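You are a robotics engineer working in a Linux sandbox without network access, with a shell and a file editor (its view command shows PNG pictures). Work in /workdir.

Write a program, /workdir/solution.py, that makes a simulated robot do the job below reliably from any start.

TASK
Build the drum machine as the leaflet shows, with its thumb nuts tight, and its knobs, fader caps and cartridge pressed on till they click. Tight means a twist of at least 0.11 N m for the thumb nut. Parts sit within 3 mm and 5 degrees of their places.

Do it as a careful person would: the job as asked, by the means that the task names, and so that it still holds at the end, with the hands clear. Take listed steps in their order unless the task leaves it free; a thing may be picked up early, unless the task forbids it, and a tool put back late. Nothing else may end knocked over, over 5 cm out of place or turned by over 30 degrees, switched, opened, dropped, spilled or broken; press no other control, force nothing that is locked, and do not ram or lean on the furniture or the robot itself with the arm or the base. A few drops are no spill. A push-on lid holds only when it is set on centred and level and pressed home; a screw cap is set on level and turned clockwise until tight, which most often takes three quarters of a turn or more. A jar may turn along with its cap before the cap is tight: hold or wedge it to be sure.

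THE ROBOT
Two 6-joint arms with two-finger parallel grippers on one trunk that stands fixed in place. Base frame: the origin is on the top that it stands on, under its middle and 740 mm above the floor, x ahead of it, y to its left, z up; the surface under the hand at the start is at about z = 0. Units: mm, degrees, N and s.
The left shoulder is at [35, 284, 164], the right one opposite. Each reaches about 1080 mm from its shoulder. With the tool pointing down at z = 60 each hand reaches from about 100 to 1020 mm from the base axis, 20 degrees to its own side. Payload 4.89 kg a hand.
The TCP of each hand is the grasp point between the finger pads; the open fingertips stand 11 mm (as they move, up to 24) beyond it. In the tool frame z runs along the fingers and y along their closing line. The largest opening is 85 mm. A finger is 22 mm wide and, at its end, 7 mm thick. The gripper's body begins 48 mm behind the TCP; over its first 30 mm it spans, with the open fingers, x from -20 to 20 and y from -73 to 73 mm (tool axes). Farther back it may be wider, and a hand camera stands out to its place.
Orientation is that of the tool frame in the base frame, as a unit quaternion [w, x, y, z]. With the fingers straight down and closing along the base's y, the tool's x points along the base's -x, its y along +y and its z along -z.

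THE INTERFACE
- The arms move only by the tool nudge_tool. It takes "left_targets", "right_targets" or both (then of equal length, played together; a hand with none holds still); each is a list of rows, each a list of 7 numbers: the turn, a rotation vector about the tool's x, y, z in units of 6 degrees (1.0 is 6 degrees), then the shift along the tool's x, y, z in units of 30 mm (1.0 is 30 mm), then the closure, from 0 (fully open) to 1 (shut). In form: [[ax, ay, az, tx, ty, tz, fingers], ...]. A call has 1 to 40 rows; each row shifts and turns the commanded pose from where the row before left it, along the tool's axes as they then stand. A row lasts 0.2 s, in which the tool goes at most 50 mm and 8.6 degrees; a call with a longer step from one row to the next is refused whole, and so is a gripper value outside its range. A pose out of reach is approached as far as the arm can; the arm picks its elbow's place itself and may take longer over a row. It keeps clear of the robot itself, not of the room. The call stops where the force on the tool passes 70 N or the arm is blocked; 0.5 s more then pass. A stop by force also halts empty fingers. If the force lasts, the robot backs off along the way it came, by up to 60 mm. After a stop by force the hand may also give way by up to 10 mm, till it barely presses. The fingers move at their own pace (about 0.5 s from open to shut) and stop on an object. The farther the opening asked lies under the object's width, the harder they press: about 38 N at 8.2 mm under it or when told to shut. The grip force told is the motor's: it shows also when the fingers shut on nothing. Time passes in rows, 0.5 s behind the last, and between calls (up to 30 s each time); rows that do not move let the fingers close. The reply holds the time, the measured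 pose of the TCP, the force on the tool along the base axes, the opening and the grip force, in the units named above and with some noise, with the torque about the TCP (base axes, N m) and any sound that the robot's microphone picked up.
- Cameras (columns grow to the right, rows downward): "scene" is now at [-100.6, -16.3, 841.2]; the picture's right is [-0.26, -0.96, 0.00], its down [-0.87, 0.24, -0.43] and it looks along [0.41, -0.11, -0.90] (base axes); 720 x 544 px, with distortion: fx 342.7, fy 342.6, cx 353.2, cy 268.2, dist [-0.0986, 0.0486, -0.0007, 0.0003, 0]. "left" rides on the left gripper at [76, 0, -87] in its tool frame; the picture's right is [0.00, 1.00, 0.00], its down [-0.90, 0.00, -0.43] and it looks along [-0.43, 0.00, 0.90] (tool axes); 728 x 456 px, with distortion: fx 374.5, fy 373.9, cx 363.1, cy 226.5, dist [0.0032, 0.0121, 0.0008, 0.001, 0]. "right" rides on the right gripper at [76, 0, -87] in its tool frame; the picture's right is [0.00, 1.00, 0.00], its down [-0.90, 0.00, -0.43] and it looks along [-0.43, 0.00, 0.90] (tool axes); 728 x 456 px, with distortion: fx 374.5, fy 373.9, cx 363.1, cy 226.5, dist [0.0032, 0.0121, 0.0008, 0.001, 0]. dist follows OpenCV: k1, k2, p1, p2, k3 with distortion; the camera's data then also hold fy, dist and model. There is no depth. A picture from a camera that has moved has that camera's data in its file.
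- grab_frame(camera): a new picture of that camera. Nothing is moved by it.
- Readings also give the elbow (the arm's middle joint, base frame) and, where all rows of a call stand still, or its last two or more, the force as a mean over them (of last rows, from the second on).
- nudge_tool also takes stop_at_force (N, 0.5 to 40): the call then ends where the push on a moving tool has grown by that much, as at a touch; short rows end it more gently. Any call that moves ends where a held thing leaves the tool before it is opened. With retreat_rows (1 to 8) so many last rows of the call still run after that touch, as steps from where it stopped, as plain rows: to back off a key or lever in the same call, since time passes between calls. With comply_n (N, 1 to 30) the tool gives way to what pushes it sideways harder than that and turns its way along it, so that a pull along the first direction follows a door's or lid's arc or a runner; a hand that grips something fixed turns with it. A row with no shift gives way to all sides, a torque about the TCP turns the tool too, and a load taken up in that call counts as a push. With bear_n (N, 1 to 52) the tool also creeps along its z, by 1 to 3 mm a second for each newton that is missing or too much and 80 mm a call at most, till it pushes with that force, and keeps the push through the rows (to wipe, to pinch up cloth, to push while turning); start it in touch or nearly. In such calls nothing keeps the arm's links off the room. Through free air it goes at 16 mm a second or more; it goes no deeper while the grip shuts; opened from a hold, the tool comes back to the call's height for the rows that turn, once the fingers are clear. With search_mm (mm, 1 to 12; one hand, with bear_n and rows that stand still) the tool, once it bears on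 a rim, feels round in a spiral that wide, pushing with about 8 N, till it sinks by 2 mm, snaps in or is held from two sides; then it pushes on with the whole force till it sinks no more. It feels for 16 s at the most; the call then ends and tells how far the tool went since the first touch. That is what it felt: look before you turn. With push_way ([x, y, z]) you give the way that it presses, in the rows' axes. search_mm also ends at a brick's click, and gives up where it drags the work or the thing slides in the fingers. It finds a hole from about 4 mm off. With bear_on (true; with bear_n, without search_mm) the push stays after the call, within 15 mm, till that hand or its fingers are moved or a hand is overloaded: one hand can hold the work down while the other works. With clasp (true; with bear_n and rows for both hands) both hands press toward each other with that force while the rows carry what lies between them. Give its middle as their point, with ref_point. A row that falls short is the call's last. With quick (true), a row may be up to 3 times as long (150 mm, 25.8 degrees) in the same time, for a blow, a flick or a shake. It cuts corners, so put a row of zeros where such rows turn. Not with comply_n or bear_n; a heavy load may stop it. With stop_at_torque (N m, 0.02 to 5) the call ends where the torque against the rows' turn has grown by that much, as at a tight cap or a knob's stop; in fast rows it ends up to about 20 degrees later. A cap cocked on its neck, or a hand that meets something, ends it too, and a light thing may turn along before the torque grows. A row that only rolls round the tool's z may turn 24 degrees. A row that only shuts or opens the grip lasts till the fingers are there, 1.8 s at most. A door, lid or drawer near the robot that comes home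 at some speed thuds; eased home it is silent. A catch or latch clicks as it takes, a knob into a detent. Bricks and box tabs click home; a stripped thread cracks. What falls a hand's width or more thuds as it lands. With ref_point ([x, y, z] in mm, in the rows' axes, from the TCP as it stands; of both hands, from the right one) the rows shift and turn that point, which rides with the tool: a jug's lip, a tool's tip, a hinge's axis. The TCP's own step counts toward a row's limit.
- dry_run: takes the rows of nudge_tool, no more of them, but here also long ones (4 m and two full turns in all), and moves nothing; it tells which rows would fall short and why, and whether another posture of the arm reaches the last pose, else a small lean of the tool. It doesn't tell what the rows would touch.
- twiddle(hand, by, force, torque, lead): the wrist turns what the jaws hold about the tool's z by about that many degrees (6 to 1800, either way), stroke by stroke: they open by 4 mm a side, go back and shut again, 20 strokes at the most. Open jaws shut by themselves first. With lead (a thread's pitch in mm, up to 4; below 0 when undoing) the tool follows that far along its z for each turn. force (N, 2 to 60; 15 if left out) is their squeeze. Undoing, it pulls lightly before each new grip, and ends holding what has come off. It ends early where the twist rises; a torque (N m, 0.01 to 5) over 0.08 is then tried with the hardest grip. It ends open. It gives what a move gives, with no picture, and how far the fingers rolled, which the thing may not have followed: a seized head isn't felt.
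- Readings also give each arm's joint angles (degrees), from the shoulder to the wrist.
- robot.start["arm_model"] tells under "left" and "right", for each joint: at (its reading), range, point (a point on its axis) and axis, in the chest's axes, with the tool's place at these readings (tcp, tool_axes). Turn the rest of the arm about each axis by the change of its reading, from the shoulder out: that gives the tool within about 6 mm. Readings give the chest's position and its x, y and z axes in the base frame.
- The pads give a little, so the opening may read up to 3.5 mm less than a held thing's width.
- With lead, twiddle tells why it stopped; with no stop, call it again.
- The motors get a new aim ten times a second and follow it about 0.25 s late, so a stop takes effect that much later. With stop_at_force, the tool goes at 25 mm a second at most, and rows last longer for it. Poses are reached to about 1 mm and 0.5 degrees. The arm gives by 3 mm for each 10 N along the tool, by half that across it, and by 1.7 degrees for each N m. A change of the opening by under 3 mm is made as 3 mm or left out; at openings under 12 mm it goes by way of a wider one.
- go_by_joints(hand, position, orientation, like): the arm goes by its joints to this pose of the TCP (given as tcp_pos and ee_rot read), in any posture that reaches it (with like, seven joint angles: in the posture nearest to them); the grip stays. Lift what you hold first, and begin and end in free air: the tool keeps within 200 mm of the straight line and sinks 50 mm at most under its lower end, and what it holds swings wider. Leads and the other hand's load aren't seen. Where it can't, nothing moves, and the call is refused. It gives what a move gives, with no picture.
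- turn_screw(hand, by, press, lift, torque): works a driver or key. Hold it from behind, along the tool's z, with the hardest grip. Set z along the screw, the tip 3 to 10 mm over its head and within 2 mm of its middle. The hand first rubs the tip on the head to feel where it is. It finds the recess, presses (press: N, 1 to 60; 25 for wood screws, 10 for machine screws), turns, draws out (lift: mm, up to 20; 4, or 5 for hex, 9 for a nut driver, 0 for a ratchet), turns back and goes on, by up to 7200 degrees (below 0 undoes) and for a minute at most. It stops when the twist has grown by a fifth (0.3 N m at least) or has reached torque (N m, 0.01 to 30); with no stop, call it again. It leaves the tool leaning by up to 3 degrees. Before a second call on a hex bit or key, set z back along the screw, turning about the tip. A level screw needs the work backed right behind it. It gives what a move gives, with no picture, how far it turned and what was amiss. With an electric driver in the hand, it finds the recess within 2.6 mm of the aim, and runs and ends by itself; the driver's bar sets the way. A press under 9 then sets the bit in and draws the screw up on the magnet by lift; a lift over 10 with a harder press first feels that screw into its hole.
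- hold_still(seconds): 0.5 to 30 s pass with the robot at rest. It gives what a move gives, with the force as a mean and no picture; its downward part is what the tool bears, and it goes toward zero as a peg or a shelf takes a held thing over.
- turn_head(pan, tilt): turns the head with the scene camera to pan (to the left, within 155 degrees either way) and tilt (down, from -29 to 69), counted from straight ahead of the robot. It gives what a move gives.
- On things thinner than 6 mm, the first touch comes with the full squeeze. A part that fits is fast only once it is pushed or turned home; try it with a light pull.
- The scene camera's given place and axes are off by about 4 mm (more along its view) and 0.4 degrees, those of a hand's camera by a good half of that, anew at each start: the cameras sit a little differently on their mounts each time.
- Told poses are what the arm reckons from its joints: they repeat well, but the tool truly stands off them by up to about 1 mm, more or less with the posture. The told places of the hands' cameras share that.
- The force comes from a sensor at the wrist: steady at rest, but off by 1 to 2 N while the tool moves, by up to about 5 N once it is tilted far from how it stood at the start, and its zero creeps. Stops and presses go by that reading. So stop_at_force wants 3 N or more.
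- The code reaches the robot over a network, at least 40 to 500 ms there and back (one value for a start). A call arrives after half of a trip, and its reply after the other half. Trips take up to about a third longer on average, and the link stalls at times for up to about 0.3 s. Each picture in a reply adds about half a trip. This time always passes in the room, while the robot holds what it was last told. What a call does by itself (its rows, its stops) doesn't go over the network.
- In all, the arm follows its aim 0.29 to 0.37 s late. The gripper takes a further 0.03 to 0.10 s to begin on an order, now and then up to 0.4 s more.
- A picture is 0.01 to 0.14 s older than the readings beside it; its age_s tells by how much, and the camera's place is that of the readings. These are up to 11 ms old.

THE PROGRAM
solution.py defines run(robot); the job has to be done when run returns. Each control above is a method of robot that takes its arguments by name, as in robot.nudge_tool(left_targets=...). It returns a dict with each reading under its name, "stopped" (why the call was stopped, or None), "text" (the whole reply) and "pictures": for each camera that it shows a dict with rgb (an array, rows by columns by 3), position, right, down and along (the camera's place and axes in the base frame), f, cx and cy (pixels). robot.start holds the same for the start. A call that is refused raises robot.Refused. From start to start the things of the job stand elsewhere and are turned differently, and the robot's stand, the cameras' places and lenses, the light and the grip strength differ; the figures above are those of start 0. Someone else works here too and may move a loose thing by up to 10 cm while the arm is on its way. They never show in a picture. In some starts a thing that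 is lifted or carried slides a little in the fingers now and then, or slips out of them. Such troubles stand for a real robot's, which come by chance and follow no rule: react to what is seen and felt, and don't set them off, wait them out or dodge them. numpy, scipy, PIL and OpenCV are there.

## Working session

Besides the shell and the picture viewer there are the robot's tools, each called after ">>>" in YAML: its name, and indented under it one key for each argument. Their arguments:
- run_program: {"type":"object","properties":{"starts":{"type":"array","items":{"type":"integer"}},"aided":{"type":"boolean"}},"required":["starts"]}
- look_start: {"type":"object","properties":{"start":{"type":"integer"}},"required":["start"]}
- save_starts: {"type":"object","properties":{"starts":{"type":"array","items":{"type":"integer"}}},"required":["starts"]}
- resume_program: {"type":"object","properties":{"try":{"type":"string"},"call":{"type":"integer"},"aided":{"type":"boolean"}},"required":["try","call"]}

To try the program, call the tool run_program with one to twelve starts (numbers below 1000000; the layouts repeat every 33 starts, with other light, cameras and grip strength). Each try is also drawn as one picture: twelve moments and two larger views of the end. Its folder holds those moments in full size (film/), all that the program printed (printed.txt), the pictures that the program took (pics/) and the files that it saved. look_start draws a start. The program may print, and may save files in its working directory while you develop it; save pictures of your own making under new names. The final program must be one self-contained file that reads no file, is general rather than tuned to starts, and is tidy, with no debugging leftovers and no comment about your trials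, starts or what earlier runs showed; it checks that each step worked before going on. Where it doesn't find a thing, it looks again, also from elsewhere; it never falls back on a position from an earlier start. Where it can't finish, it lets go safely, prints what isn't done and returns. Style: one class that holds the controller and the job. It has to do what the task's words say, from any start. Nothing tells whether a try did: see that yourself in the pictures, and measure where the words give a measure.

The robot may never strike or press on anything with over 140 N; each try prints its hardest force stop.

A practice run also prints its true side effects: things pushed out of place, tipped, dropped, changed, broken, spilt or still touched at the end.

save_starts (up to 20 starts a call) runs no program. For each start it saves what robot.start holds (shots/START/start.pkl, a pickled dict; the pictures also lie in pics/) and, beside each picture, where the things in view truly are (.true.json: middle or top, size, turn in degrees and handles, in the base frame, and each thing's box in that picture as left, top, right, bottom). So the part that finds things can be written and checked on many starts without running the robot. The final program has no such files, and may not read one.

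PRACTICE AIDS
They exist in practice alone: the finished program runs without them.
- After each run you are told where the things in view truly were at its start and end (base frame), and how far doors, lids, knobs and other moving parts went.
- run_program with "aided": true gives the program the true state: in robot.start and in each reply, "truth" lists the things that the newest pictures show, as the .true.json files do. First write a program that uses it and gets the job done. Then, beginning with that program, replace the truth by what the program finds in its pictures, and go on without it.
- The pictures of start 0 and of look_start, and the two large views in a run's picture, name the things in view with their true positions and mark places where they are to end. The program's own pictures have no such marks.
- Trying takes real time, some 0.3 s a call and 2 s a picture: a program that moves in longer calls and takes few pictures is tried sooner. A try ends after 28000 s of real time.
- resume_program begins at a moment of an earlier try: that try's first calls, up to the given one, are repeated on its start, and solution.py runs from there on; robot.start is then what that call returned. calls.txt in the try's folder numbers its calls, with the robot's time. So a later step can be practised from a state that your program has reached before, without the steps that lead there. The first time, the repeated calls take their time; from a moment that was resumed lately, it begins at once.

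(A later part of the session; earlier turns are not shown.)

```bash
cd /workdir && sed -n 1,520p solution.py
```

```text
"""Builds the drum machine: pads, panel, thumb nuts, knobs, fader caps and cartridge, in the leaflet's order."""

import functools
import itertools
from types import SimpleNamespace

import cv2
import numpy as np
from scipy.ndimage import gaussian_filter1d
from scipy.optimize import least_squares
from scipy.spatial.transform import Rotation


# ---------------------------------------------------------------- poses (4 x 4, mm and degrees)

def shift(x=0.0, y=0.0, z=0.0):
    pose = np.eye(4)
    pose[:3, 3] = x, y, z
    return pose


def turn(x=0.0, y=0.0, z=0.0):
    """The turn by a rotation vector."""
    pose = np.eye(4)
    pose[:3, :3] = cv2.Rodrigues(np.radians([x, y, z], dtype=float))[0]
    return pose


def flat(x, y, yaw, z=0.0):
    return shift(x, y, z) @ turn(z=yaw)


def inverse(pose):
    return np.linalg.inv(pose)


def apply(pose, points):
    return np.asarray(points, float) @ pose[:3, :3].T + pose[:3, 3]


def rotvec(pose):
    return Rotation.from_matrix(pose[:3, :3]).as_rotvec(degrees=True)


def heading(pose):
    return np.degrees(np.arctan2(pose[1, 0], pose[0, 0]))


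def lean(pose):
    """The angle between the pose's z axis and the vertical."""
    return np.degrees(np.arccos(min(1.0, abs(pose[2, 2]))))


def apart(a, b):
    """The distance and the angle between two poses."""
    return np.linalg.norm(a[:3, 3] - b[:3, 3]), np.linalg.norm(rotvec(inverse(a) @ b))


def raised(pose, dz):
    return shift(z=dz) @ pose


def at_height(pose, z):
    return raised(pose, z - pose[2, 3])


def levelled(pose):
    """The nearest pose that stands upright on the table."""
    return flat(*pose[:2, 3], heading(pose))


def unit(v):
    return v / (np.linalg.norm(v, axis=-1, keepdims=True) + 1e-12)


def wrap(angle):
    return (angle + 180.0) % 360.0 - 180.0


DOWN = turn(y=180)


# ---------------------------------------------------------------- the arms
# The left arm mirrors the right one, so all of this is worked out for the right arm.

HANDS = ("right", "left")
ARM_BASE = np.array([60.0, -420.0, 164.0])
UPPER_ARM, FOREARM, WRIST_SIDE, WRIST_LINK, TOOL_LENGTH = 425.0, 392.0, 134.0, 100.0, 242.0
JOINT_RANGE = np.array([[-168, 168], [-93, 110], [12, 162], [-64, 271], [20, 160], [-171, 171]])
MIRROR = np.diag([1.0, -1.0, 1.0, 1.0])
UP = np.array([0.0, 0.0, 1.0])


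def as_right(hand, pose):
    return pose if hand == "right" else MIRROR @ pose @ MIRROR


def arm_links(joints):
    """Points along the right arm, its sideways axis and its tool pose."""
    pan, lift, elbow, pitch, swing, roll = np.radians(joints)
    ahead, side = np.array([np.cos(pan), np.sin(pan), 0]), np.array([-np.sin(pan), np.cos(pan), 0])

    def along(angle):
        return np.sin(angle) * ahead + np.cos(angle) * UP

    bend = ARM_BASE + UPPER_ARM * along(lift)
    wrist = bend + FOREARM * along(lift + elbow)
    link = along(lift + elbow - pitch + np.pi / 2)
    centre = wrist + WRIST_SIDE * side + WRIST_LINK * link
    z = np.sin(swing) * np.cross(side, link) + np.cos(swing) * side
    x = -np.cos(roll) * link - np.sin(roll) * np.cross(z, link)
    tool = np.eye(4)
    tool[:3] = np.column_stack([x, np.cross(z, x), z, centre + TOOL_LENGTH * z])
    return SimpleNamespace(bend=bend, wrist=wrist, link=link, centre=centre, side=side, tool=tool)


def arm_joints(hand, pose):
    """The joint angles (elbow up) that give this tool pose, or None."""
    pose = as_right(hand, pose)
    x, z = pose[:3, 0], pose[:3, 2]
    centre = pose[:3, 3] - TOOL_LENGTH * z - ARM_BASE
    radius = np.hypot(centre[0], centre[1])
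    if radius < WRIST_SIDE + 10:
        return None
    pan = np.arctan2(centre[1], centre[0]) - np.arcsin(WRIST_SIDE / radius)
    ahead, side = np.array([np.cos(pan), np.sin(pan), 0]), np.array([-np.sin(pan), np.cos(pan), 0])
    link = unit(np.cross(z, side))
    wrist = centre - WRIST_LINK * link
    out, up = wrist @ ahead, wrist[2]
    cosine = (out ** 2 + up ** 2 - UPPER_ARM ** 2 - FOREARM ** 2) / (2 * UPPER_ARM * FOREARM)
    if abs(cosine) > 1:
        return None
    elbow = np.arccos(cosine)
    lift = np.arctan2(out, up) - np.arctan2(FOREARM * np.sin(elbow), UPPER_ARM + FOREARM * cosine)
    pitch = lift + elbow + np.arctan2(link[2], link @ ahead)
    roll = np.arctan2(-x @ np.cross(z, link), -x @ link)
    return np.degrees([pan, lift, elbow, pitch, np.arccos(z @ side), roll])


def route(hand, start, end):
    """Tool poses from start to end, even in the joints and in height, or None."""
    first, last = arm_joints(hand, start), arm_joints(hand, end)
    if first is None or last is None:
        return None
    count = int(max(apart(start, end)[0] / 80, np.abs(last - first).max() / 40, abs(last[0] - first[0]) / 10)) + 1
    return [at_height(as_right(hand, arm_links(first + t * (last - first)).tool),
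                      start[2, 3] + t * (end[2, 3] - start[2, 3]))
            for t in np.linspace(0, 1, count + 1)[1:]]


def steps_along(start, poses, step, angle):
    """Poses at most step and angle apart that lead from start through the given ones."""
    steps = []
    for pose in poses:
        way, spin = pose[:3, 3] - start[:3, 3], rotvec(inverse(start) @ pose)
        count = int(max(np.linalg.norm(way) / step, np.linalg.norm(spin) / angle)) + 1
        steps += [shift(*way * t) @ start @ turn(*spin * t) for t in np.linspace(0, 1, count + 1)[1:]]
        start = pose
    return steps


def nearest_on(way, pose):
    return int(np.argmin([sum(apart(stop, pose)) for stop in way]))


def row_between(start, end, opening):
    change = inverse(start) @ end
    return [*map(float, rotvec(change) / 6), *map(float, change[:3, 3] / 30), float(np.clip(1 - opening / 85, 0, 1))]


def tip_reach(opening):
    """How far the fingertips stand beyond the TCP."""
    return np.sqrt(57.0 ** 2 - (opening / 2 - 5.6) ** 2) - 32.4


# ---------------------------------------------------------------- the robot's own bulk, as capsules

MAST = np.array([[30, 0, 0, -234, 0, 800, 15], [0, 0, 0, 0, 0, 25, 45]], float)
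HAND_CAPSULES = np.array([[0, 0, -90, 0, 0, -150, 60], [0, 0, -170, 0, 0, -260, 48], [0, -42, -59, 0, 42, -59, 33],
                          [0, -20, 10, 0, 20, 10, 20], [91, -10, -98, 91, 10, -98, 14]], float)


def capsules(hand, joints):
    """The arm from the hand down to its base: rows of one end, the other end and the radius."""
    arm = arm_links(joints)
    out = np.empty((13, 7))
    out[:5, :6] = apply(arm.tool, HAND_CAPSULES[:, :6].reshape(-1, 3)).reshape(-1, 6)
    out[:5, 6] = HAND_CAPSULES[:, 6]
    out[5:] = [[*arm.centre, *(arm.centre - 96 * arm.link), 66],
               [*(arm.wrist - 30 * arm.side), *(arm.wrist + 134 * arm.side), 50],
               [*arm.bend, *arm.wrist, 50],
               [*arm.bend, *(arm.bend + 125 * arm.side), 82],
               [*(ARM_BASE + 138 * arm.side), *(arm.bend + 138 * arm.side), 80],
               [*ARM_BASE, *(ARM_BASE + 150 * arm.side), 62],
               [*ARM_BASE[:2], 63, *ARM_BASE[:2], 152, 73],
               [*ARM_BASE[:2], 44, *ARM_BASE[:2], 48, 93]]
    return out if hand == "right" else out * [1, -1, 1, 1, -1, 1, 1]


def gap(first, second):
    """The least distance between two sets of capsules."""
    along = np.linspace(0, 1, 9)[:, None, None, None]
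    offsets = first[:, None, :3] + along * (first[:, None, 3:6] - first[:, None, :3]) - second[:, :3]
    axes = second[:, 3:6] - second[:, :3]
    share = np.clip((offsets * axes).sum(-1) / (axes * axes).sum(-1), 0, 1)
    return (np.linalg.norm(offsets - share[..., None] * axes, axis=-1) - first[:, 6:] - second[:, 6]).min()


def own_clearance(hand, pose):
    """The room between the arm and the rest of its own side at this pose; below zero where it cannot go."""
    joints = arm_joints(hand, pose)
    if joints is None or (joints < JOINT_RANGE[:, 0]).any() or (joints > JOINT_RANGE[:, 1]).any():
        return -1000.0
    body = capsules("right", joints)
    return min(gap(body[:7], body[9:]), gap(body[:10], MAST))


def body_at(hand, poses):
    return np.vstack([capsules(hand, arm_joints(hand, pose)) for pose in poses])


def hand_blocks(opening):
    """The fingers and their links as convex blocks in the tool frame."""
    tip, inner = tip_reach(opening), opening / 2

    def layer(half, near, far, z):
        return [(side * half, y, z) for side in (-1, 1) for y in (near, far)]

    blocks = [layer(11.3, inner, inner + 7.5, tip) + layer(11.3, inner, inner + 8, tip - 38),
              layer(8, inner + 5, inner + 12, tip - 11) + layer(14, inner + 1, inner + 19, tip - 42),
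              layer(19.5, inner, inner + 18, tip - 45) + layer(15, inner + 20, inner + 33, tip - 55)
              + layer(19.5, 6, 64 + opening / 10, -85)]
    return [np.array(block) * [1, side, 1] for block in blocks for side in (1, -1)]


# ---------------------------------------------------------------- pictures

MOUNT = shift(75.8, 0, -87.7) @ turn(y=-25.5) @ turn(z=90)


def told_pose(picture):
    left, _, right = np.linalg.svd(np.column_stack([picture["right"], picture["down"], picture["along"]]))
    pose = shift(*picture["position"])
    pose[:3, :3] = left @ right
    return pose


def make_view(picture, pose):
    lens = np.array([[picture["f"], 0, picture["cx"]], [0, picture["fy"], picture["cy"]], [0, 0, 1]])
    rgb = np.asarray(picture["rgb"], np.float32)
    return SimpleNamespace(rgb=rgb, pose=pose, lens=lens, dist=np.array(picture["dist"], float),
                           hidden=np.zeros(rgb.shape[:2], bool))


def project(view, points):
    """The pixels of these points; those behind or far beside the camera land outside the picture."""
    local = (np.asarray(points, float) - view.pose[:3, 3]) @ view.pose[:3, :3]
    depth = np.maximum(local[..., 2], 1e-3)
    x, y = np.clip(local[..., 0] / depth, -2, 2), np.clip(local[..., 1] / depth, -2, 2)
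    k1, k2, p1, p2, k3 = view.dist
    r2 = x * x + y * y
    gain = 1 + r2 * (k1 + r2 * (k2 + r2 * k3))
    bent = np.stack([x * gain + 2 * p1 * x * y + p2 * (r2 + 2 * x * x),
                     y * gain + 2 * p2 * x * y + p1 * (r2 + 2 * y * y)], -1)
    return bent * np.diag(view.lens)[:2] + view.lens[:2, 2]


def on_level(view, pixels, z):
    """Where the rays of these pixels meet the level z."""
    plain = cv2.undistortPoints(np.asarray(pixels, float).reshape(-1, 1, 2), view.lens, view.dist).reshape(-1, 2)
    rays = np.column_stack([plain, np.ones(len(plain))]) @ view.pose[:3, :3].T
    return view.pose[:3, 3] + rays * ((z - view.pose[2, 3]) / np.minimum(rays[:, 2:], -0.05))


def scale_at(view, spot):
    """Pixels to the mm at this spot."""
    return view.lens[0, 0] / np.linalg.norm(spot - view.pose[:3, 3])


def covered(view, blocks, margin=3):
    """The mask of the pixels that these convex blocks cover."""
    mask = np.zeros(view.hidden.shape, np.uint8)
    for block in blocks:
        cv2.fillConvexPoly(mask, cv2.convexHull(np.round(project(view, block)).astype(np.int32)), 1)
    return cv2.dilate(mask, np.ones((2 * margin + 1, 2 * margin + 1), np.uint8)) > 0


def large_patches(mask, size):
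    return cv2.morphologyEx(mask.astype(np.uint8), cv2.MORPH_OPEN, np.ones((size, size), np.uint8))


def sample(image, pixels, outside=0):
    pixels = np.asarray(pixels, np.float32).reshape(len(pixels), -1, 2)
    return cv2.remap(np.asarray(image, np.float32), pixels[..., 0], pixels[..., 1], cv2.INTER_LINEAR,
                     borderValue=outside)


# ---------------------------------------------------------------- fitting edges
# An edge is a row of a point, its direction, and the side from which it is seen (zero: any).

def line_edges(start, end, count, side=(0, 0, 0)):
    start, end = np.array(start, float), np.array(end, float)
    points = start + (end - start) * np.linspace(0, 1, count + 2)[1:-1, None]
    return np.hstack([points, np.tile([*unit(end - start), *side], (count, 1))])


def ring_edges(x, y, z, radius, count, facing=0):
    angle = np.arange(count) * 2 * np.pi / count
    out = np.column_stack([np.cos(angle), np.sin(angle), np.zeros(count)])
    return np.hstack([[x, y, z] + radius * out, np.cross(UP, out), facing * out])


def frame_edges(x, y, z, half_x, half_y, facing=0, pitch=6.0, leeway=0.0):
    """A rectangle; with facing 1 its sides count only from without, with -1 only from within, but for some leeway."""
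    corners = [np.array([x + a * half_x, y + b * half_y, z]) for a, b in ((-1, -1), (1, -1), (1, 1), (-1, 1))]
    return np.vstack([line_edges(a, b, max(1, int(np.linalg.norm(b - a) / pitch)),
                                 facing * np.cross(unit(b - a), UP) + leeway * UP)
                      for a, b in zip(corners, corners[1:] + corners[:1])])


def moved_edges(pose, edges):
    return np.hstack([apply(pose, edges[:, :3]), edges[:, 3:6] @ pose[:3, :3].T, edges[:, 6:] @ pose[:3, :3].T])


def edges_in_sight(view, edges, hidden):
    """Which edges can be seen, their pixels and their normals in the picture."""
    pixels = project(view, edges[:, :3])
    along = unit(project(view, edges[:, :3] + 0.1 * edges[:, 3:6]) - pixels)
    turned_to = (unit(view.pose[:3, 3] - edges[:, :3]) * edges[:, 6:]).sum(1)
    seen = ((turned_to > 0.02) | ~edges[:, 6:].any(1)) & (sample(hidden, pixels, 1)[:, 0] < 0.1)
    seen &= ((pixels > 6) & (pixels < np.array(hidden.shape[::-1]) - 7)).all(1)
    return seen, pixels[seen], along[seen] @ [[0, -1], [1, 0]]


def nearest_contrast(image, pixels, normals, reach):
    """How far along each normal the best edge lies, and whether there is one. In a single channel only falls count."""
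    steps = np.arange(-reach - 3, reach + 3.01, 0.5)
    line = pixels[:, None] + normals[:, None] * steps[:, None]
    across = (normals @ [[0, 1], [-1, 0]])[:, None]
    profile = sum(sample(image, line + k * across) for k in (-1.2, 0, 1.2)) / 3
    if image.ndim == 2:
        slope = -5 * gaussian_filter1d(profile, 1.3, axis=1, order=1)
    else:
        slope = np.linalg.norm(gaussian_filter1d(np.sqrt(profile + 8), 1.3, axis=1, order=1), axis=2)
    before, here, after = slope[:, 5:-7], slope[:, 6:-6], slope[:, 7:-5]
    merit = here * ((here >= before) & (here >= after)) * np.exp(-0.5 * (steps[6:-6] / reach) ** 2)
    rows, best = np.arange(len(pixels)), merit.argmax(1)
    a, b, c = before[rows, best], here[rows, best], after[rows, best]
    return steps[6:-6][best] + 0.25 * (a - c) / np.minimum(a - 2 * b + c, -1e-6), merit[rows, best] > 0.15


def nudged(pose, change):
    return pose @ shift(*change[:3]) @ turn(*change[3:6])


def outline(view, blocks, pose):
    """The edges of the silhouette of a body of convex blocks, with their normals outward."""
    pixels = [project(view, apply(pose, block)).astype(np.float32) for block in blocks]
    hulls = [cv2.convexHull(corners, clockwise=False, returnPoints=False)[:, 0] for corners in pixels]
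    rows = []
    for index, (block, corners, hull) in enumerate(zip(blocks, pixels, hulls)):
        others = [pixels[k][hulls[k]] for k in range(len(blocks)) if k != index]
        for a, b in zip(hull, np.roll(hull, -1)):
            count = min(int(np.linalg.norm(corners[b] - corners[a]) / 3) + 1, 30)
            for t in (np.arange(count) + 0.5) / count:
                spot = corners[a] + t * (corners[b] - corners[a])
                if all(cv2.pointPolygonTest(other, spot.tolist(), False) < 0 for other in others):
                    rows.append([*(block[a] + t * (block[b] - block[a])), *unit(block[b] - block[a]), 0, 0, 0])
    return np.array(rows).reshape(-1, 9)


def fit_edges(view, model, pose, spread, reaches=(8, 5, 3, 2, 2), hidden=None, paint=None):
    """Moves a model, within about spread (mm and degrees along its axes), till its edges lie on the picture's.

    The model is an array of edges or, with a paint (a map of one colour), a list of blocks whose outline is used.
    Gives the pose, and the share and the count of the edges in sight that were met."""
    hidden = view.hidden if hidden is None else hidden
    change = np.zeros(7)
    prior = np.diag(1 / np.square([*spread, 1e-3 if paint is None else 0.8]))
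    fit = SimpleNamespace(pose=pose, share=0.0, count=0)
    for reach in reaches:
        now = nudged(pose, change)
        edges = model if paint is None else outline(view, model, now)
        seen, pixels, normals = edges_in_sight(view, moved_edges(now, edges), hidden)
        if seen.sum() < 10:
            return SimpleNamespace(pose=pose, share=0.0, count=0)
        offsets, found = nearest_contrast(view.rgb if paint is None else paint, pixels, normals, reach)
        offsets -= change[6] - (0 if paint is None else 0.3)
        slopes = [((project(view, apply(nudged(pose, change[:6] + 0.01 * axis), edges[seen, :3])) - pixels)
                   * normals).sum(1) / 0.01 for axis in np.eye(6)]
        slopes, step = np.column_stack(slopes + [np.ones(len(pixels))]), np.zeros(7)
        for scale in (0.6, 0.4, 0.3, 0.25, 0.25, 0.25):
            weights = found / (1 + ((offsets - slopes @ step) / (scale * reach)) ** 2) ** 2
            step = np.linalg.solve(slopes.T @ (slopes * weights[:, None]) + prior,
                                   slopes.T @ (weights * offsets) - prior @ change)
        change = change + step
        good = found & (np.abs(offsets - slopes @ step) < 0.8)
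        fit = SimpleNamespace(pose=nudged(pose, change), share=good.mean(), count=good.sum())
    return fit


def fit_mount(sightings):
    """Where the camera sits on the hand, from pairs of the tool's pose and the case's pose before the camera."""
    first = sightings[0][0] @ MOUNT @ sightings[0][1]
    level = flat(*first[:2, 3], heading(first))

    def misses(x):
        errors = [inverse(nudged(level, x[6:])) @ tool @ nudged(MOUNT, x) @ seen for tool, seen in sightings]
        return np.concatenate([np.r_[error[:3, 3] / 0.35, rotvec(error) / 0.12] for error in errors]
                              + [x / [1.5, 1.5, 2.5, 0.2, 0.2, 0.2, 20, 20, 0.5, 0.1, 0.1, 5]])

    return nudged(MOUNT, least_squares(misses, np.zeros(12), loss="soft_l1", f_scale=2.0).x)


# ---------------------------------------------------------------- colours
# A tint is log(red / green) and log(blue / green), less the table's, so that light and cast drop out.
# A second tint is that of the same plastic with a sheen on it.

TINTS = {"red": [(0.88, 0.17), (0.5, 0.3)], "yellow": [(0.05, -0.8)], "green": [(-0.9, -0.29), (-0.65, -0.02)],
         "blue": [(-0.6, 0.8)]}


def weigh_colours(view, wood=None):
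    """Adds the maps of tint, light and bare table to a view. Gives the table's tint, sought near wood."""
    logs = np.log(cv2.GaussianBlur(view.rgb, (0, 0), 0.7) + 6)
    tint, light = logs[..., ::2] - logs[..., 1:2], logs.max(2)
    some = tint[::4, ::4][~view.hidden[::4, ::4]]
    if wood is None:
        counts, red, blue = np.histogram2d(*some.T, bins=20, range=[[-0.1, 0.5], [-0.75, -0.15]])
        row, column = np.unravel_index(cv2.GaussianBlur(counts, (3, 3), 0).argmax(), counts.shape)
        wood = np.array([red[row], blue[column]]) + 0.015
    for _ in range(3):
        near = some[np.linalg.norm(some - wood, axis=1) < 0.07]
        wood = np.median(near, 0) if len(near) > 1000 else wood
    view.tint = (tint - wood).astype(np.float32)
    woody = (np.linalg.norm(cv2.blur(view.tint, (3, 3)), axis=2) < 0.13) & ~view.hidden
    usual = np.median(light[woody]) if woody.sum() > 5000 else np.median(light)
    weights = (woody & (light > usual - 0.7)).astype(np.float32)
    view.light = light - (cv2.blur(light * weights, (91, 91)) + 0.02 * usual) / (cv2.blur(weights, (91, 91)) + 0.02)
    view.table = woody & (view.light > -0.6)
    view.paints = {}
    return wood


def paint_of(view, colour):
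    """A map that is about 1 on this colour and about 0 on the table."""
    if colour in view.paints:
        return view.paints[colour]
    red, blue = view.tint[..., 0], view.tint[..., 1]
    if colour == "black":
        paint = np.minimum(0.35 * np.clip(2.6 * blue - 1.6 * red, 0, 1) - 0.6 * view.light, 0.3 - 1.5 * view.light)
        paint -= 3 * np.maximum(np.hypot(red, blue) - 0.5, 0)
    elif colour == "orange":
        paint = np.minimum(2.0 * red, -2.6 * blue).clip(0, 1) * np.clip(2.0 + 2.0 * view.light, 0, 1)
        paint = np.maximum(paint, np.min([2.2 * red, 0.7 - 6 * blue, 1.2 + 2.5 * view.light], 0).clip(0, 1))
        for contour in cv2.findContours((paint > 0.7).astype(np.uint8), cv2.RETR_EXTERNAL, cv2.CHAIN_APPROX_NONE)[0]:
            paint = np.maximum(paint, cv2.fillConvexPoly(np.zeros_like(paint), cv2.convexHull(contour), 0.9))
    else:
        paint = np.max([(a * red + b * blue - np.abs(b * red - a * blue)) / (a * a + b * b)
                        for a, b in TINTS[colour]], 0)
        if colour == "yellow":
            glare = np.maximum(2 * view.light - 0.5, (view.rgb[..., :2].min(2) - 205) / 40)
            paint = np.maximum(paint, np.minimum(glare, 2.0 - 4 * blue))
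    view.paints[colour] = np.clip(paint, 0, 1.2).astype(np.float32)
    return view.paints[colour]


def blobs(view, colour, bridge=1):
    """The patches of one colour, joined over thin gaps: their middle, hull, area and how bare their border is."""
    mask = large_patches((paint_of(view, colour) > 0.42) & ~view.hidden, 3)
    mask = cv2.morphologyEx(mask, cv2.MORPH_CLOSE, np.ones((bridge, bridge), np.uint8))
    found = []
    for contour in cv2.findContours(mask, cv2.RETR_EXTERNAL, cv2.CHAIN_APPROX_NONE)[0]:
        hull = cv2.convexHull(contour)
        moments = cv2.moments(hull)
        if not 50 < moments["m00"] < 40000:
            continue
        middle = np.array([moments["m10"], moments["m01"]]) / moments["m00"]
        rim = contour[:, 0] + 5 * unit(contour[:, 0] - middle)
        found.append(SimpleNamespace(middle=middle, hull=hull[:, 0].astype(float), area=moments["m00"],
                                     bare=sample(view.table, rim).mean(), cut=sample(view.hidden, rim, 1).mean()))
    return found


# ---------------------------------------------------------------- the kit
# Case and panel share a frame: x along the long side, y to the back, z up from the underside.

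COLOURS = ("red", "yellow", "green", "blue")
COLUMNS = (-92.0, -48.0, -4.0, 40.0)
WELL_ROWS = (-11.0, -55.0)
POT_ROW = 50.0
STUDS = ((-130.0, 70.0), (130.0, -70.0), (130.0, 70.0), (-130.0, -70.0))
LEVERS = ((75.0, -45.0), (103.0, -20.0))
SOCKET = (84.0, 50.0)
BOARD, PANEL_SEAT, PANEL_THICKNESS, PITCH = 14.0, 34.0, 3.0, 0.8


def block(half_x, half_y, bottom, top, x=0.0, y=0.0):
    return np.array([(x + a * half_x, y + b * half_y, z) for z in (bottom, top) for a in (-1, 1) for b in (-1, 1)])


def drum(radius, bottom, top, x=0.0, y=0.0, count=24):
    return np.vstack([ring_edges(x, y, z, radius, count)[:, :3] for z in (bottom, top)])


CASE_EDGES = np.vstack(
    [ring_edges(x, y, BOARD, 9, 12) for x in COLUMNS for y in WELL_ROWS]
    + [frame_edges(x, y, 18.8, 16.5, 16.5) for x in COLUMNS for y in WELL_ROWS]
    + [frame_edges(-26, -33, 18.8, 87, 43)]
    + [frame_edges(x, POT_ROW, z, 8, 8, facing, 5) for x in COLUMNS for z, facing in ((14.4, 1), (27.7, -1))]
    + [frame_edges(x, -32, 27.6, 5, 32) for x, _ in LEVERS]
    + [line_edges((-140, side * 84.6, 33.8), (140, side * 84.6, 33.8), 28, (0, -side, 0)) for side in (-1, 1)]
    + [line_edges((side * 154.7, -80, 32.8), (side * 154.7, 80, 32.8), 16, (-side, 0, 0)) for side in (-1, 1)])
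PANEL_EDGES = np.vstack(
    [ring_edges(x, POT_ROW, PANEL_THICKNESS, 16, 24) for x in COLUMNS]
    + [frame_edges(x, 10, PANEL_THICKNESS, 18, 2) for x in COLUMNS]
    + [frame_edges(x, y, PANEL_THICKNESS, 15.1, 15.1, 1) for x in COLUMNS for y in WELL_ROWS]
    + [ring_edges(x, y, PANEL_THICKNESS, 3.25, 8, 1) for x, y in STUDS]
    + [frame_edges(x, -32, PANEL_THICKNESS, 2.6, 25.5, 1) for x, _ in LEVERS]
    + [frame_edges(*SOCKET, PANEL_THICKNESS, 22.1, 6.1, 1), frame_edges(0, 0, PANEL_THICKNESS, 145, 85, -1, 7, 0.35)])
```

```bash
cd /workdir && sed -n 520,960p solution.py
```

```text
    + [frame_edges(*SOCKET, PANEL_THICKNESS, 22.1, 6.1, 1), frame_edges(0, 0, PANEL_THICKNESS, 145, 85, -1, 7, 0.35)])

# Where the case and the panel have the colours of parts.
CASE_MARKS = {colour: [block(8, 8, BOARD, 28, x, POT_ROW)] for x, colour in zip(COLUMNS, COLOURS)}
CASE_MARKS["yellow"] += ([drum(9, BOARD, BOARD, x, y) for x in COLUMNS for y in WELL_ROWS]
                         + [drum(6, BOARD, PANEL_SEAT, x, y) for x, y in STUDS])
HANDLES = [block(6, 34, 0, 36, x) for x in (-131, 131)]
PANEL_MARKS = {colour: [drum(16, 3, 3, x, POT_ROW), block(18, 2, 3, 3, x, 10)] for x, colour in zip(COLUMNS, COLOURS)}
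PANEL_MARKS["black"] = HANDLES + [block(22, 6, 3, 3, *SOCKET)] + [block(2.6, 26, 3, 3, x, -32) for x, _ in LEVERS]

# Each part as convex blocks about its own axis, and the ways in which it can rest.
SHAPES = {"pad": [block(15.7, 15.7, 0, 4), np.vstack([block(13.65, 13.65, 4, 26), block(11, 11, 5, 30)])],
          "knob": [np.vstack([drum(10.3, 0, 2), drum(8.6, 17, 18)[24:]])],
          "nut": [drum(9.3, 5.8, 15), drum(5.5, 0, 5.8)],
          "cap": [np.vstack([block(12, 7, 0, 10.4), block(9, 6, 11, 16.6)])],
          "cartridge": [block(20, 5.3, 0, 46.3)]}
STANDING = np.eye(4)
CAP_LYING = shift(y=8, z=7) @ turn(x=90)
IN_HOLDER = np.eye(4)
AS_LAID_OUT = {"pad": [STANDING], "knob": [STANDING], "nut": [STANDING], "cap": [CAP_LYING, STANDING],
               "cartridge": [IN_HOLDER]}
YAW_PERIOD = {"pad": 90, "knob": 1, "nut": 1, "cap": 360, "cartridge": 180}
KINDS_OF = {"red": ("pad", "knob"), "yellow": ("pad", "knob", "nut"), "green": ("pad", "knob"),
            "blue": ("pad", "knob"), "black": ("cap",), "orange": ("cartridge",)}
COMPASS = ring_edges(0, 0, 0, 1, 20)[:, :2]


# ---------------------------------------------------------------- finding things in a view

def find_unit(view, edges, height, floor=0.0, tipping=0.2):
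    """The case or the panel that rests at floor, from two of its four coloured marks at this height; or None."""
    marks = []
    for x, colour in zip(COLUMNS, COLOURS):
        for blob in blobs(view, colour):
            spot = on_level(view, blob.middle, height)[0]
            width = np.ptp(on_level(view, blob.hull, height)[:, :2] @ COMPASS.T, axis=0)
            if blob.bare < 0.5 and 10 < width.min() and width.max() < 44:
                marks.append((x, spot))
    best = None
    for (x, spot), (other_x, other) in itertools.combinations(marks, 2):
        way = other - spot
        if x == other_x or abs(np.linalg.norm(way) - (other_x - x)) > 6 + tipping:
            continue
        guess = flat(*spot[:2], np.degrees(np.arctan2(way[1], way[0])), floor) @ shift(-x, -POT_ROW)
        if best is not None and apart(guess, best.pose)[0] < 15 and apart(guess, best.pose)[1] < 8:
            continue
        fit = fit_edges(view, edges, guess, [5, 5, 1 + 2.5 * tipping, tipping, tipping, 3], (9, 6, 6, 4, 3, 2, 2))
        if fit.share > 0.6 and fit.count > (120 if best is None else best.count):
            best = fit
    return best


def refind(view, edges, pose, spread, hidden=None):
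    """The fit of the case or the panel close to where it is expected, or None."""
    best = max((fit_edges(view, edges, pose, spread, reaches, hidden)
                for reaches in ((5, 3, 2, 2), (8, 5, 3, 2, 2), (14, 10, 7, 5, 3, 2, 2))), key=lambda fit: fit.count)
    return best if best.count >= 35 and best.share > np.interp(best.count, (35, 70), (0.7, 0.55)) else None


def find_loose_panel(view):
    """The panel, lying on the table or else askew on something; or None."""
    fits = (find_unit(view, PANEL_EDGES, floor + PANEL_THICKNESS, floor, tipping)
            for floor, tipping in ((0, 0.2), (48, 3.0), (24, 5.0)))
    return next((fit for fit in fits if fit is not None), None)


def find_held_panel(view, grip):
    """The tool's pose at which this grip would put the panel where it is seen to hang; it may have turned or sagged."""
    edges = moved_edges(inverse(grip), PANEL_EDGES)
    fits = (refind(view, edges, view.tool @ turn(sag, pitch, yaw), [3, 1, 3, 2, 2, 2])
            for sag, pitch, yaw in itertools.product((0, -3, 3), (0, -4, 4), (0, -4, 4, -8, 8)))
    return max((fit for fit in fits if fit is not None), key=lambda fit: fit.count, default=None)


def visible_blocks(kind, rest):
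    blocks = [apply(rest, piece) for piece in SHAPES[kind]]
    return [np.maximum(piece, [-99, -99, 15]) for piece in blocks] if rest is IN_HOLDER else blocks


def match_part(view, blob, kind, colour, rest):
    """The pose in which a part of this kind, resting so, explains the blob best; or None."""
    blocks = visible_blocks(kind, rest)
    corners = np.vstack(blocks)
    spot = on_level(view, blob.middle, corners[:, 2].min() + np.ptp(corners[:, 2]) / 2)[0]
    scale = scale_at(view, spot)
    period = YAW_PERIOD[kind] if lean(rest) < 30 else 360
    guesses = [flat(*spot[:2], yaw) for yaw in range(0, period, 10)]
    misses = ((blob.hull @ COMPASS.T).max(0) + 1.2
              - (project(view, [apply(guess, corners) for guess in guesses]) @ COMPASS.T).max(1))
    slides = misses @ COMPASS / 10
    errors = np.sqrt(np.mean((misses - slides @ COMPASS.T) ** 2, axis=1))
    best, tipping = None, 3.0 if rest is IN_HOLDER else 0.01
    for index in range(len(guesses)):
        if errors[index] > min(errors[index - 1], errors[(index + 1) % len(errors)], 1.0 + 1.8 * scale):
            continue
        here, there = on_level(view, [blob.middle, blob.middle + slides[index]], spot[2])
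        fit = fit_edges(view, blocks, shift(*(there - here)) @ guesses[index], [3, 3, 0.01, tipping, 0.01, 10],
                        (4, 3, 2, 2), paint=paint_of(view, colour))
        merit = fit.share - 0.15 * errors[index] / (1 + scale)
        if fit.share > 0.5 and (best is None or merit > best.merit):
            level = flat(*apply(fit.pose, [0, 0, 36 * (rest is IN_HOLDER)])[:2], heading(fit.pose))
            best = SimpleNamespace(kind=kind, colour=colour, pose=level @ rest, merit=merit, scale=scale,
                                   pixel=blob.middle)
    return best


def has_bore(view, pose):
    """Whether the middle of this part's top is much darker than the ring around it."""
    middle = sample(view.light, project(view, apply(pose, ring_edges(0, 0, 15, 1, 6)[:, :3]))).mean()
    return middle < np.median(sample(view.light, project(view, apply(pose, ring_edges(0, 0, 15, 6, 12)[:, :3])))) - 0.3


def find_parts(view):
    """The loose parts that stand or lie on the bare table in a view."""
    parts = []
    for colour, kinds in KINDS_OF.items():
        for blob in blobs(view, colour):
            if blob.cut > 0.1 or blob.bare < {"orange": 0.0, "black": 0.6}.get(colour, 0.35):
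                continue
            matches = [match_part(view, blob, kind, colour, rest) for kind in kinds
                       for rest in ([STANDING] if kind == "cartridge" and blob.bare > 0.6 else AS_LAID_OUT[kind])]
            matches = [match for match in matches if match is not None]
            if colour == "yellow" and any(match.kind != "pad" and has_bore(view, match.pose) for match in matches):
                matches = [match for match in matches if match.kind == "nut"]
            else:
                matches = [match for match in matches if match.kind != "nut"]
            if matches:
                parts.append(max(matches, key=lambda match: match.merit))
    return parts


# ---------------------------------------------------------------- finding a part that has fallen

def corners_of(kind, pose=STANDING):
    return apply(pose, np.vstack(SHAPES[kind]))


def attitudes(kind):
    """Turns, about 15 degrees apart, that cover the ways in which a part can lie."""
    return [turn(z=yaw) @ turn(x=tilt) @ turn(z=roll) for tilt in range(0, 181, 15)
            for yaw in np.linspace(0, 360, 1 + int(24 * np.sin(np.radians(tilt))), endpoint=False)
            for roll in range(0, min(180, YAW_PERIOD[kind]), 15)]


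def length_of(kind):
    return corners_of(kind)[:, 2].max()


def is_about_as_large(blob, kind, scale):
    return 0.3 < blob.area / (length_of(kind) * np.ptp(SHAPES[kind][0][:, 0]) * scale ** 2) < 2.6


def sight(view, kind, colour, spot):
    """How far the blob at a spot reaches in each direction, and where it ends in plain sight; or None."""
    scale, pixel = scale_at(view, spot), project(view, spot)
    near = [blob for blob in blobs(view, colour, 7)
            if np.linalg.norm(blob.middle - pixel) < 30 * scale and is_about_as_large(blob, kind, scale)]
    if not near:
        return None
    blob = min(near, key=lambda blob: np.linalg.norm(blob.middle - pixel))
    reach = blob.hull @ COMPASS.T
    return SimpleNamespace(view=view, scale=scale, middle=blob.middle, reach=reach.max(0) + 1.2,
                           whole=sample(view.hidden, blob.hull[reach.argmax(0)] + 2 * COMPASS, 1)[:, 0] < 0.1)


def fit_fallen(sights, kind, spot, floor):
    """The low pose in which a part on this floor explains its outlines in several views, and the misfit in mm."""
    centred = shift(z=-length_of(kind) / 2)
    corners, whole = corners_of(kind, centred), np.concatenate([seen.whole for seen in sights])
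    slides = np.kron(np.eye(len(sights)), COMPASS)

    def excess(points):
        return np.concatenate([((project(seen.view, points) @ COMPASS.T).max(-2) - seen.reach) / seen.scale
                               for seen in sights], -1)

    def misses(x, pose):
        points = apply(nudged(pose, x), corners)
        over = excess(points) + slides @ x[7:] + x[6]
        heights = points[:, 2] - floor
        return np.r_[np.where(whole, over, np.minimum(over, 0.1 * over)), x[6:], heights.min(), 0.5 * heights.max()]

    spot = least_squares(lambda x: np.concatenate([project(seen.view, x) - seen.middle for seen in sights]), spot).x
    poses = [shift(*spot) @ attitude for attitude in attitudes(kind)]
    over = excess(np.array([apply(pose, corners) for pose in poses]))
    slopes, weights = excess(spot + np.eye(3)[:, None]) - excess(spot[None]), np.where(whole, 1, 0.2)
    ways = -(weights * over) @ np.linalg.pinv(weights * slopes)
    over += ways @ slopes
    guesses = []
    for index in np.argsort(np.maximum(-over, weights * over).sum(1))[:150]:
        if all(poses[index][:3, 2] @ guess[:3, 2] < 0.85 for guess in guesses):
            guesses.append(shift(*ways[index]) @ poses[index])
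    fits = [(least_squares(misses, np.zeros(7 + 2 * len(sights)), loss="soft_l1", f_scale=0.3, args=(guess,),
                           x_scale=[1, 1, 1, 5, 5, 5] + [1] * (1 + 2 * len(sights)), max_nfev=20), guess)
            for guess in guesses[:8]]
    fit, guess = min(fits, key=lambda pair: pair[0].cost)
    pose = nudged(guess, fit.x) @ centred
    return label_up([seen.view for seen in sights], pose) if kind == "cartridge" else pose, np.abs(fit.fun[:-1]).mean()


def label_up(views, pose):
    """The cartridge's pose with its top at the end where the label is, which shows on both broad faces."""
    def paleness(pose):
        faces = [(view, apply(pose, [(x, 5.3 * side, z) for x in range(-10, 11, 4) for z in (30, 34, 38)]))
                 for view in views for side in (-1, 1)
                 if side * unit(view.pose[:3, 3] - pose[:3, 3]) @ pose[:3, 1] > 0.25]
        return sum(np.median(sample(view.tint[..., 1], project(view, face))) for view, face in faces)

    return max((pose, pose @ shift(z=length_of("cartridge")) @ turn(y=180)), key=paleness)


# ---------------------------------------------------------------- the room, as a map of heights

CELL, MAP_CORNER, MAP_SIZE = 2.0, np.array([-160.0, -1100.0]), (880, 480)
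MAP_POINTS = np.dstack([*np.meshgrid(MAP_CORNER[0] + CELL * np.arange(MAP_SIZE[1]),
                                     MAP_CORNER[1] + CELL * np.arange(MAP_SIZE[0])), np.zeros(MAP_SIZE)])
PANEL_BLOCKS = [block(145, 85, 0, PANEL_THICKNESS)] + HANDLES
CASE_BLOCKS = ([block(155, 85, 0, 19)] + [block(155, 2, 0, 34, y=y) for y in (-83, 83)]
               + [block(5, 85, 0, 34, x) for x in (-150, 150)] + [drum(3, 19, 50, x, y, 8) for x, y in STUDS]
               + [drum(3, 19, 50, x, POT_ROW, 8) for x in COLUMNS] + [block(1.5, 4, 19, 49, x, y) for x, y in LEVERS])
HOLDER_BLOCK = block(40, 27, 0, 16)


def cells(points):
    return (np.asarray(points)[..., :2] - MAP_CORNER) / CELL


def bare_table(view):
    """The cells of the map that this view shows as bare table."""
    pixels = project(view, MAP_POINTS[::2, ::2])
    sure = cv2.erode(view.table.astype(np.uint8), np.ones((3, 3), np.uint8))
    return cv2.resize(sample(sure, pixels), MAP_SIZE[::-1], interpolation=cv2.INTER_NEAREST) > 0.9


def stamp(blocks):
    heights = np.zeros(MAP_SIZE, np.float32)
    for corners in sorted(blocks, key=lambda corners: corners[:, 2].max()):
        hull = cv2.convexHull(np.round(cells(corners) * 16).astype(np.int32))
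        cv2.fillConvexPoly(heights, hull, float(corners[:, 2].max()), shift=4)
    return heights


def spread_out(heights, margin):
    size = 2 * int(margin / CELL) + 1
    return cv2.dilate(heights, cv2.getStructuringElement(cv2.MORPH_ELLIPSE, (size, size)))


def unexplained(bare, known_blocks):
    """The cells before the robot that are neither bare table nor under a known thing."""
    x, y = MAP_POINTS[..., 0], MAP_POINTS[..., 1]
    by_robot = (x < 130) | (np.hypot(x - ARM_BASE[0], np.abs(y) + ARM_BASE[1]) < 130)
    return (~bare & ~by_robot & (spread_out(stamp(known_blocks), 10) == 0)).astype(np.uint8)


def other_work(bare, known_blocks):
    """The cells taken by the other kit on the left: its rack is of the table's wood, and shows as close-set specks."""
    x, y = MAP_POINTS[..., 0], MAP_POINTS[..., 1]
    specks = unexplained(bare, known_blocks) * ((230 < x) & (x < 490) & (y > 100))
    joined = cv2.morphologyEx(large_patches(specks, 3), cv2.MORPH_CLOSE, np.ones((27, 27), np.uint8))
    return np.maximum.accumulate(joined & spread_out(large_patches(joined, 25), 16), axis=0) > 0


def table_end(bare):
    """The least y up to which the table has been seen; a wall may stand right beyond it."""
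    counts = bare.sum(1)
    return MAP_POINTS[np.flatnonzero(np.r_[True, counts[:counts.argmax()] <= 20])[-1], 0, 1]


def map_room(bare, clutter, blocks, known_blocks):
    """Heights, without and with a margin.

    What is neither table nor known may rise steeply away from the robot, as the leaflets do, up to the far wall."""
    x, y = MAP_POINTS[..., 0], MAP_POINTS[..., 1]
    unknown = large_patches(unexplained(bare, known_blocks), 19) > 0
    unknown |= np.maximum.accumulate(unknown & (x > 520), axis=1)
    run = x - np.maximum.accumulate(np.where(unknown, -1e3, x), axis=1)
    walls = (y < table_end(bare) - 4) | (unknown & (x > 690))
    heights = np.max([stamp(blocks), unknown * np.minimum(10 + 1.7 * run, 280), 115 * clutter, 1000 * walls], 0)
    return SimpleNamespace(tight=heights.astype(np.float32), wide=spread_out(heights.astype(np.float32), 6))


def filled(blocks, count=5):
    """Points along all the edges and diagonals of these blocks."""
    along = np.linspace(0, 1, count)[:, None]
    return np.unique(np.vstack([a + along * (b - a) for corners in blocks
                                for a, b in itertools.combinations(corners, 2)]).round(1), axis=0)


@functools.cache
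def hand_points(opening):
    body = [drum(42, z, z - 20, count=16) for z in (-75, -115, -155, -195, -235)] + [drum(55, -270, -300, count=16)]
    return np.vstack([filled(hand_blocks(opening) + [block(25, 24, -118, -72, 80)])] + body)


def arm_points(hand, pose):
    """Points a little under the wrist and the forearm."""
    joints = arm_joints(hand, pose)
    if joints is None:
        return np.empty((0, 3))
    links = capsules(hand, joints)[5:8, None, None]
    axis = links[..., :3] + np.linspace(0, 1, 4)[:, None, None] * (links[..., 3:6] - links[..., :3])
    return (axis + links[..., 6:] * np.vstack([-UP, ring_edges(0, 0, -0.7, 0.7, 6)[:, :3]]) - 15 * UP).reshape(-1, 3)


def bulk(hand, pose, opening):
    return np.vstack([apply(pose, hand_points(opening)), arm_points(hand, pose)])


def crowding(room, points):
    """The cost of bringing these points down to where they are."""
    spots, z = cells(points)[:, None], points[:, 2]
    tight, wide = sample(room.tight, spots, 280)[:, 0], sample(room.wide, spots, 280)[:, 0]
    return 6 * max(0.0, (tight - z).max()) + 0.5 * np.clip((wide + 6 * (z > 25) - z).max(), 0, 120)


# ---------------------------------------------------------------- ways through the air

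CARRY = 140.0
PARK_JOINTS = [[pan, -25, 65, 40, 90, pan] for pan in (25, -10, 55, -45)] + [[130, -5, 40, 35, 90, 130]]
PARKS = {hand: [as_right(hand, arm_links(joints).tool) for joints in PARK_JOINTS] for hand in HANDS}
PARKED_BODIES = {hand: [body_at(hand, [pose]) for pose in PARKS[hand]] for hand in HANDS}


def other_hand(hand):
    return HANDS[1 - HANDS.index(hand)]


def reach_cost(hand, poses, margin=2):
    """The cost of these poses for the arm, with the other one parked as best it can be and at least margin away."""
    own = min(own_clearance(hand, pose) for pose in poses)
    if own < 2:
        return np.inf
    body = body_at(hand, poses)
    other = max(gap(body, parked) for parked in PARKED_BODIES[other_hand(hand)])
    return max(0.0, 25 - own) + max(0.0, 20 - other) + 2 * max(0.0, 8 - other) if other >= margin else np.inf


def clearance(hand, pose, other):
    """The room between the arm and the rest of the robot, of which other is the other arm."""
    own = own_clearance(hand, pose)
    return min(own, gap(body_at(hand, [pose]), other)) if own > -100 else own


def leg_through_air(hand, start, goal, room, other):
    """Poses from start to goal: straight if that is clear, else swung about the arm's base, else higher."""
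    swung = route(hand, start, goal)
    if swung is None:
        return [goal]
    along = np.linspace(0, 1, len(swung) + 1)[1:]
    straight = start[:3, 3] + along[:, None] * (goal[:3, 3] - start[:3, 3])
    best = None
    for rise, swing in itertools.product((0, 70), (0, 0.5, 1, 1.5, -0.5)):
        poses = [shift(*(1 - swing) * (point - pose[:3, 3])) @ raised(pose, rise * min(1, 4 * np.sin(np.pi * t)))
                 for pose, point, t in zip(swung, straight, along)]
        cost = max((3 * max(0, 15 - clearance(hand, pose, other)) + crowding(room, bulk(hand, pose, 30) - 35 * UP)
                    for pose in poses[:-1]), default=0)
        if best is None or cost < best[0] - 3:
            best = cost, poses
        if cost < 3:
            break
    return best[1]


def way_through_air(hand, start, goal, room, other):
    """Poses from start to goal, both included, that leave or reach the lower of the two straight from above."""
    low, high = sorted((start, goal), key=lambda pose: pose[2, 3])
    stops = []
    if high[2, 3] - low[2, 3] > 100:
        stops += [at_height(low, z) for z in (280, 240, 200, 170)
                  if z > low[2, 3] and clearance(hand, at_height(low, z), other) > 0][:1]
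        stops += PARKS[hand][:1] if high[0, 3] < 0 else []
    stops = [start, *(stops if low is start else stops[::-1]), goal]
    return [start] + [pose for a, b in zip(stops, stops[1:]) for pose in leg_through_air(hand, a, b, room, other)]


def free_spots(room):
    """A few roomy places on the table that both hands reach."""
    x, y = MAP_POINTS[..., 0], MAP_POINTS[..., 1]
    merit = np.minimum(CELL * cv2.distanceTransform((room.tight == 0).astype(np.uint8), cv2.DIST_L2, 5), 70)
    merit -= 0.03 * np.hypot(x - 330, y) + np.maximum(np.abs(x - 330) - 130, 0) + np.maximum(np.abs(y) - 200, 0)
    spots = []
    for _ in range(4):
        spots.append(MAP_POINTS[np.unravel_index(merit.argmax(), MAP_SIZE)][:2])
        merit -= 25 * (np.hypot(x - spots[-1][0], y - spots[-1][1]) < 70)
    return spots


# ---------------------------------------------------------------- grips and fits
# For each kind: its width across each axis that it can be taken by, the height of the point to hold, how far the
# fingertips go past that point and how near they may come to its foot, the step of turn that leaves it alike, and
# how high over its seat it meets the rim of its fit and where it comes to rest without force.

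KINDS = {
    "pad": SimpleNamespace(widths={0: 28}, middle=24, past=6, foot=13, period=90, rim=5, rest=0, snaps=False),
    "nut": SimpleNamespace(widths={0: 20}, middle=11, past=3, foot=3, period=20, rim=13, rest=5, snaps=False),
    "knob": SimpleNamespace(widths={0: 20}, middle=11, past=5, foot=5, period=20, rim=12, rest=1.6, snaps=True),
    "cap": SimpleNamespace(widths={0: 24, 1: 14}, middle=8, past=4, foot=3, period=180, rim=11, rest=1.2, snaps=True),
    "cartridge": SimpleNamespace(widths={1: 10}, middle=37, past=6, foot=28, period=180, rim=24, rest=3, snaps=True),
}


def alike(kind, pose):
    """The poses in which a part of this kind has the same shape."""
    return [pose @ turn(z=yaw) for yaw in range(0, 360, KINDS[kind].period)]


def nearest_alike(kind, pose, other):
    if lean(pose) > 30:
        return pose
    if kind in ("knob", "nut"):
        return pose @ turn(z=heading(inverse(pose) @ other))
    return min(alike(kind, pose), key=lambda twin: apart(twin, other)[1])


def grip_at(pose, width, cost, play=4):
    """A way to hold a part: the tool's pose in its frame, its width there, a cost, and how much narrower it may be."""
    return SimpleNamespace(pose=pose, width=width, cost=cost, play=play)


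def upright_grips(kind, tilts=(0, -12, 12, -24, 24, -36), back=0.0):
    """The ways to hold a standing part, so far back from its axis."""
    rule, grips = KINDS[kind], []
    for tilt, (axis, width), yaw in itertools.product(tilts, rule.widths.items(), range(0, 360, rule.period)):
        angle = np.radians(abs(tilt))
        past = min(rule.past, (rule.middle - rule.foot - 11 * np.sin(angle)) / np.cos(angle))
        pose = (flat(0, 0, yaw + 90 * (1 - axis), rule.middle) @ shift(back * np.sign(tilt)) @ DOWN @ turn(y=tilt)
                @ shift(z=past - tip_reach(width)))
        grips.append(grip_at(pose, width, 0.7 * abs(tilt) + back))
    return grips


def tumbled_grips(kind, pose, slants=(0, -15, 15, -25, 25)):
    """The ways to hold a part that does not stand on its foot, with the fingers closing level and across its axis."""
    floor, level = corners_of(kind, pose)[:, 2].min(), np.degrees(np.arctan2(-pose[2, 0], pose[2, 1]))
    grips = []
    for yaw in level + np.arange(0, 360, 60) if YAW_PERIOD[kind] == 1 else range(0, 360, 90):
        frame = flat(0, 0, yaw + 90, max(11, KINDS[kind].middle - 6)) @ DOWN
        x, y, z, height = (pose @ frame)[2]
        width = round(np.ptp(corners_of(kind) @ frame[:3, 1]))
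        for slant in slants if abs(y) < 0.4 else ():
            tool = frame @ turn(y=np.degrees(np.arctan2(-x, -z)) + slant)
            angle = np.radians(lean(pose @ tool))
```

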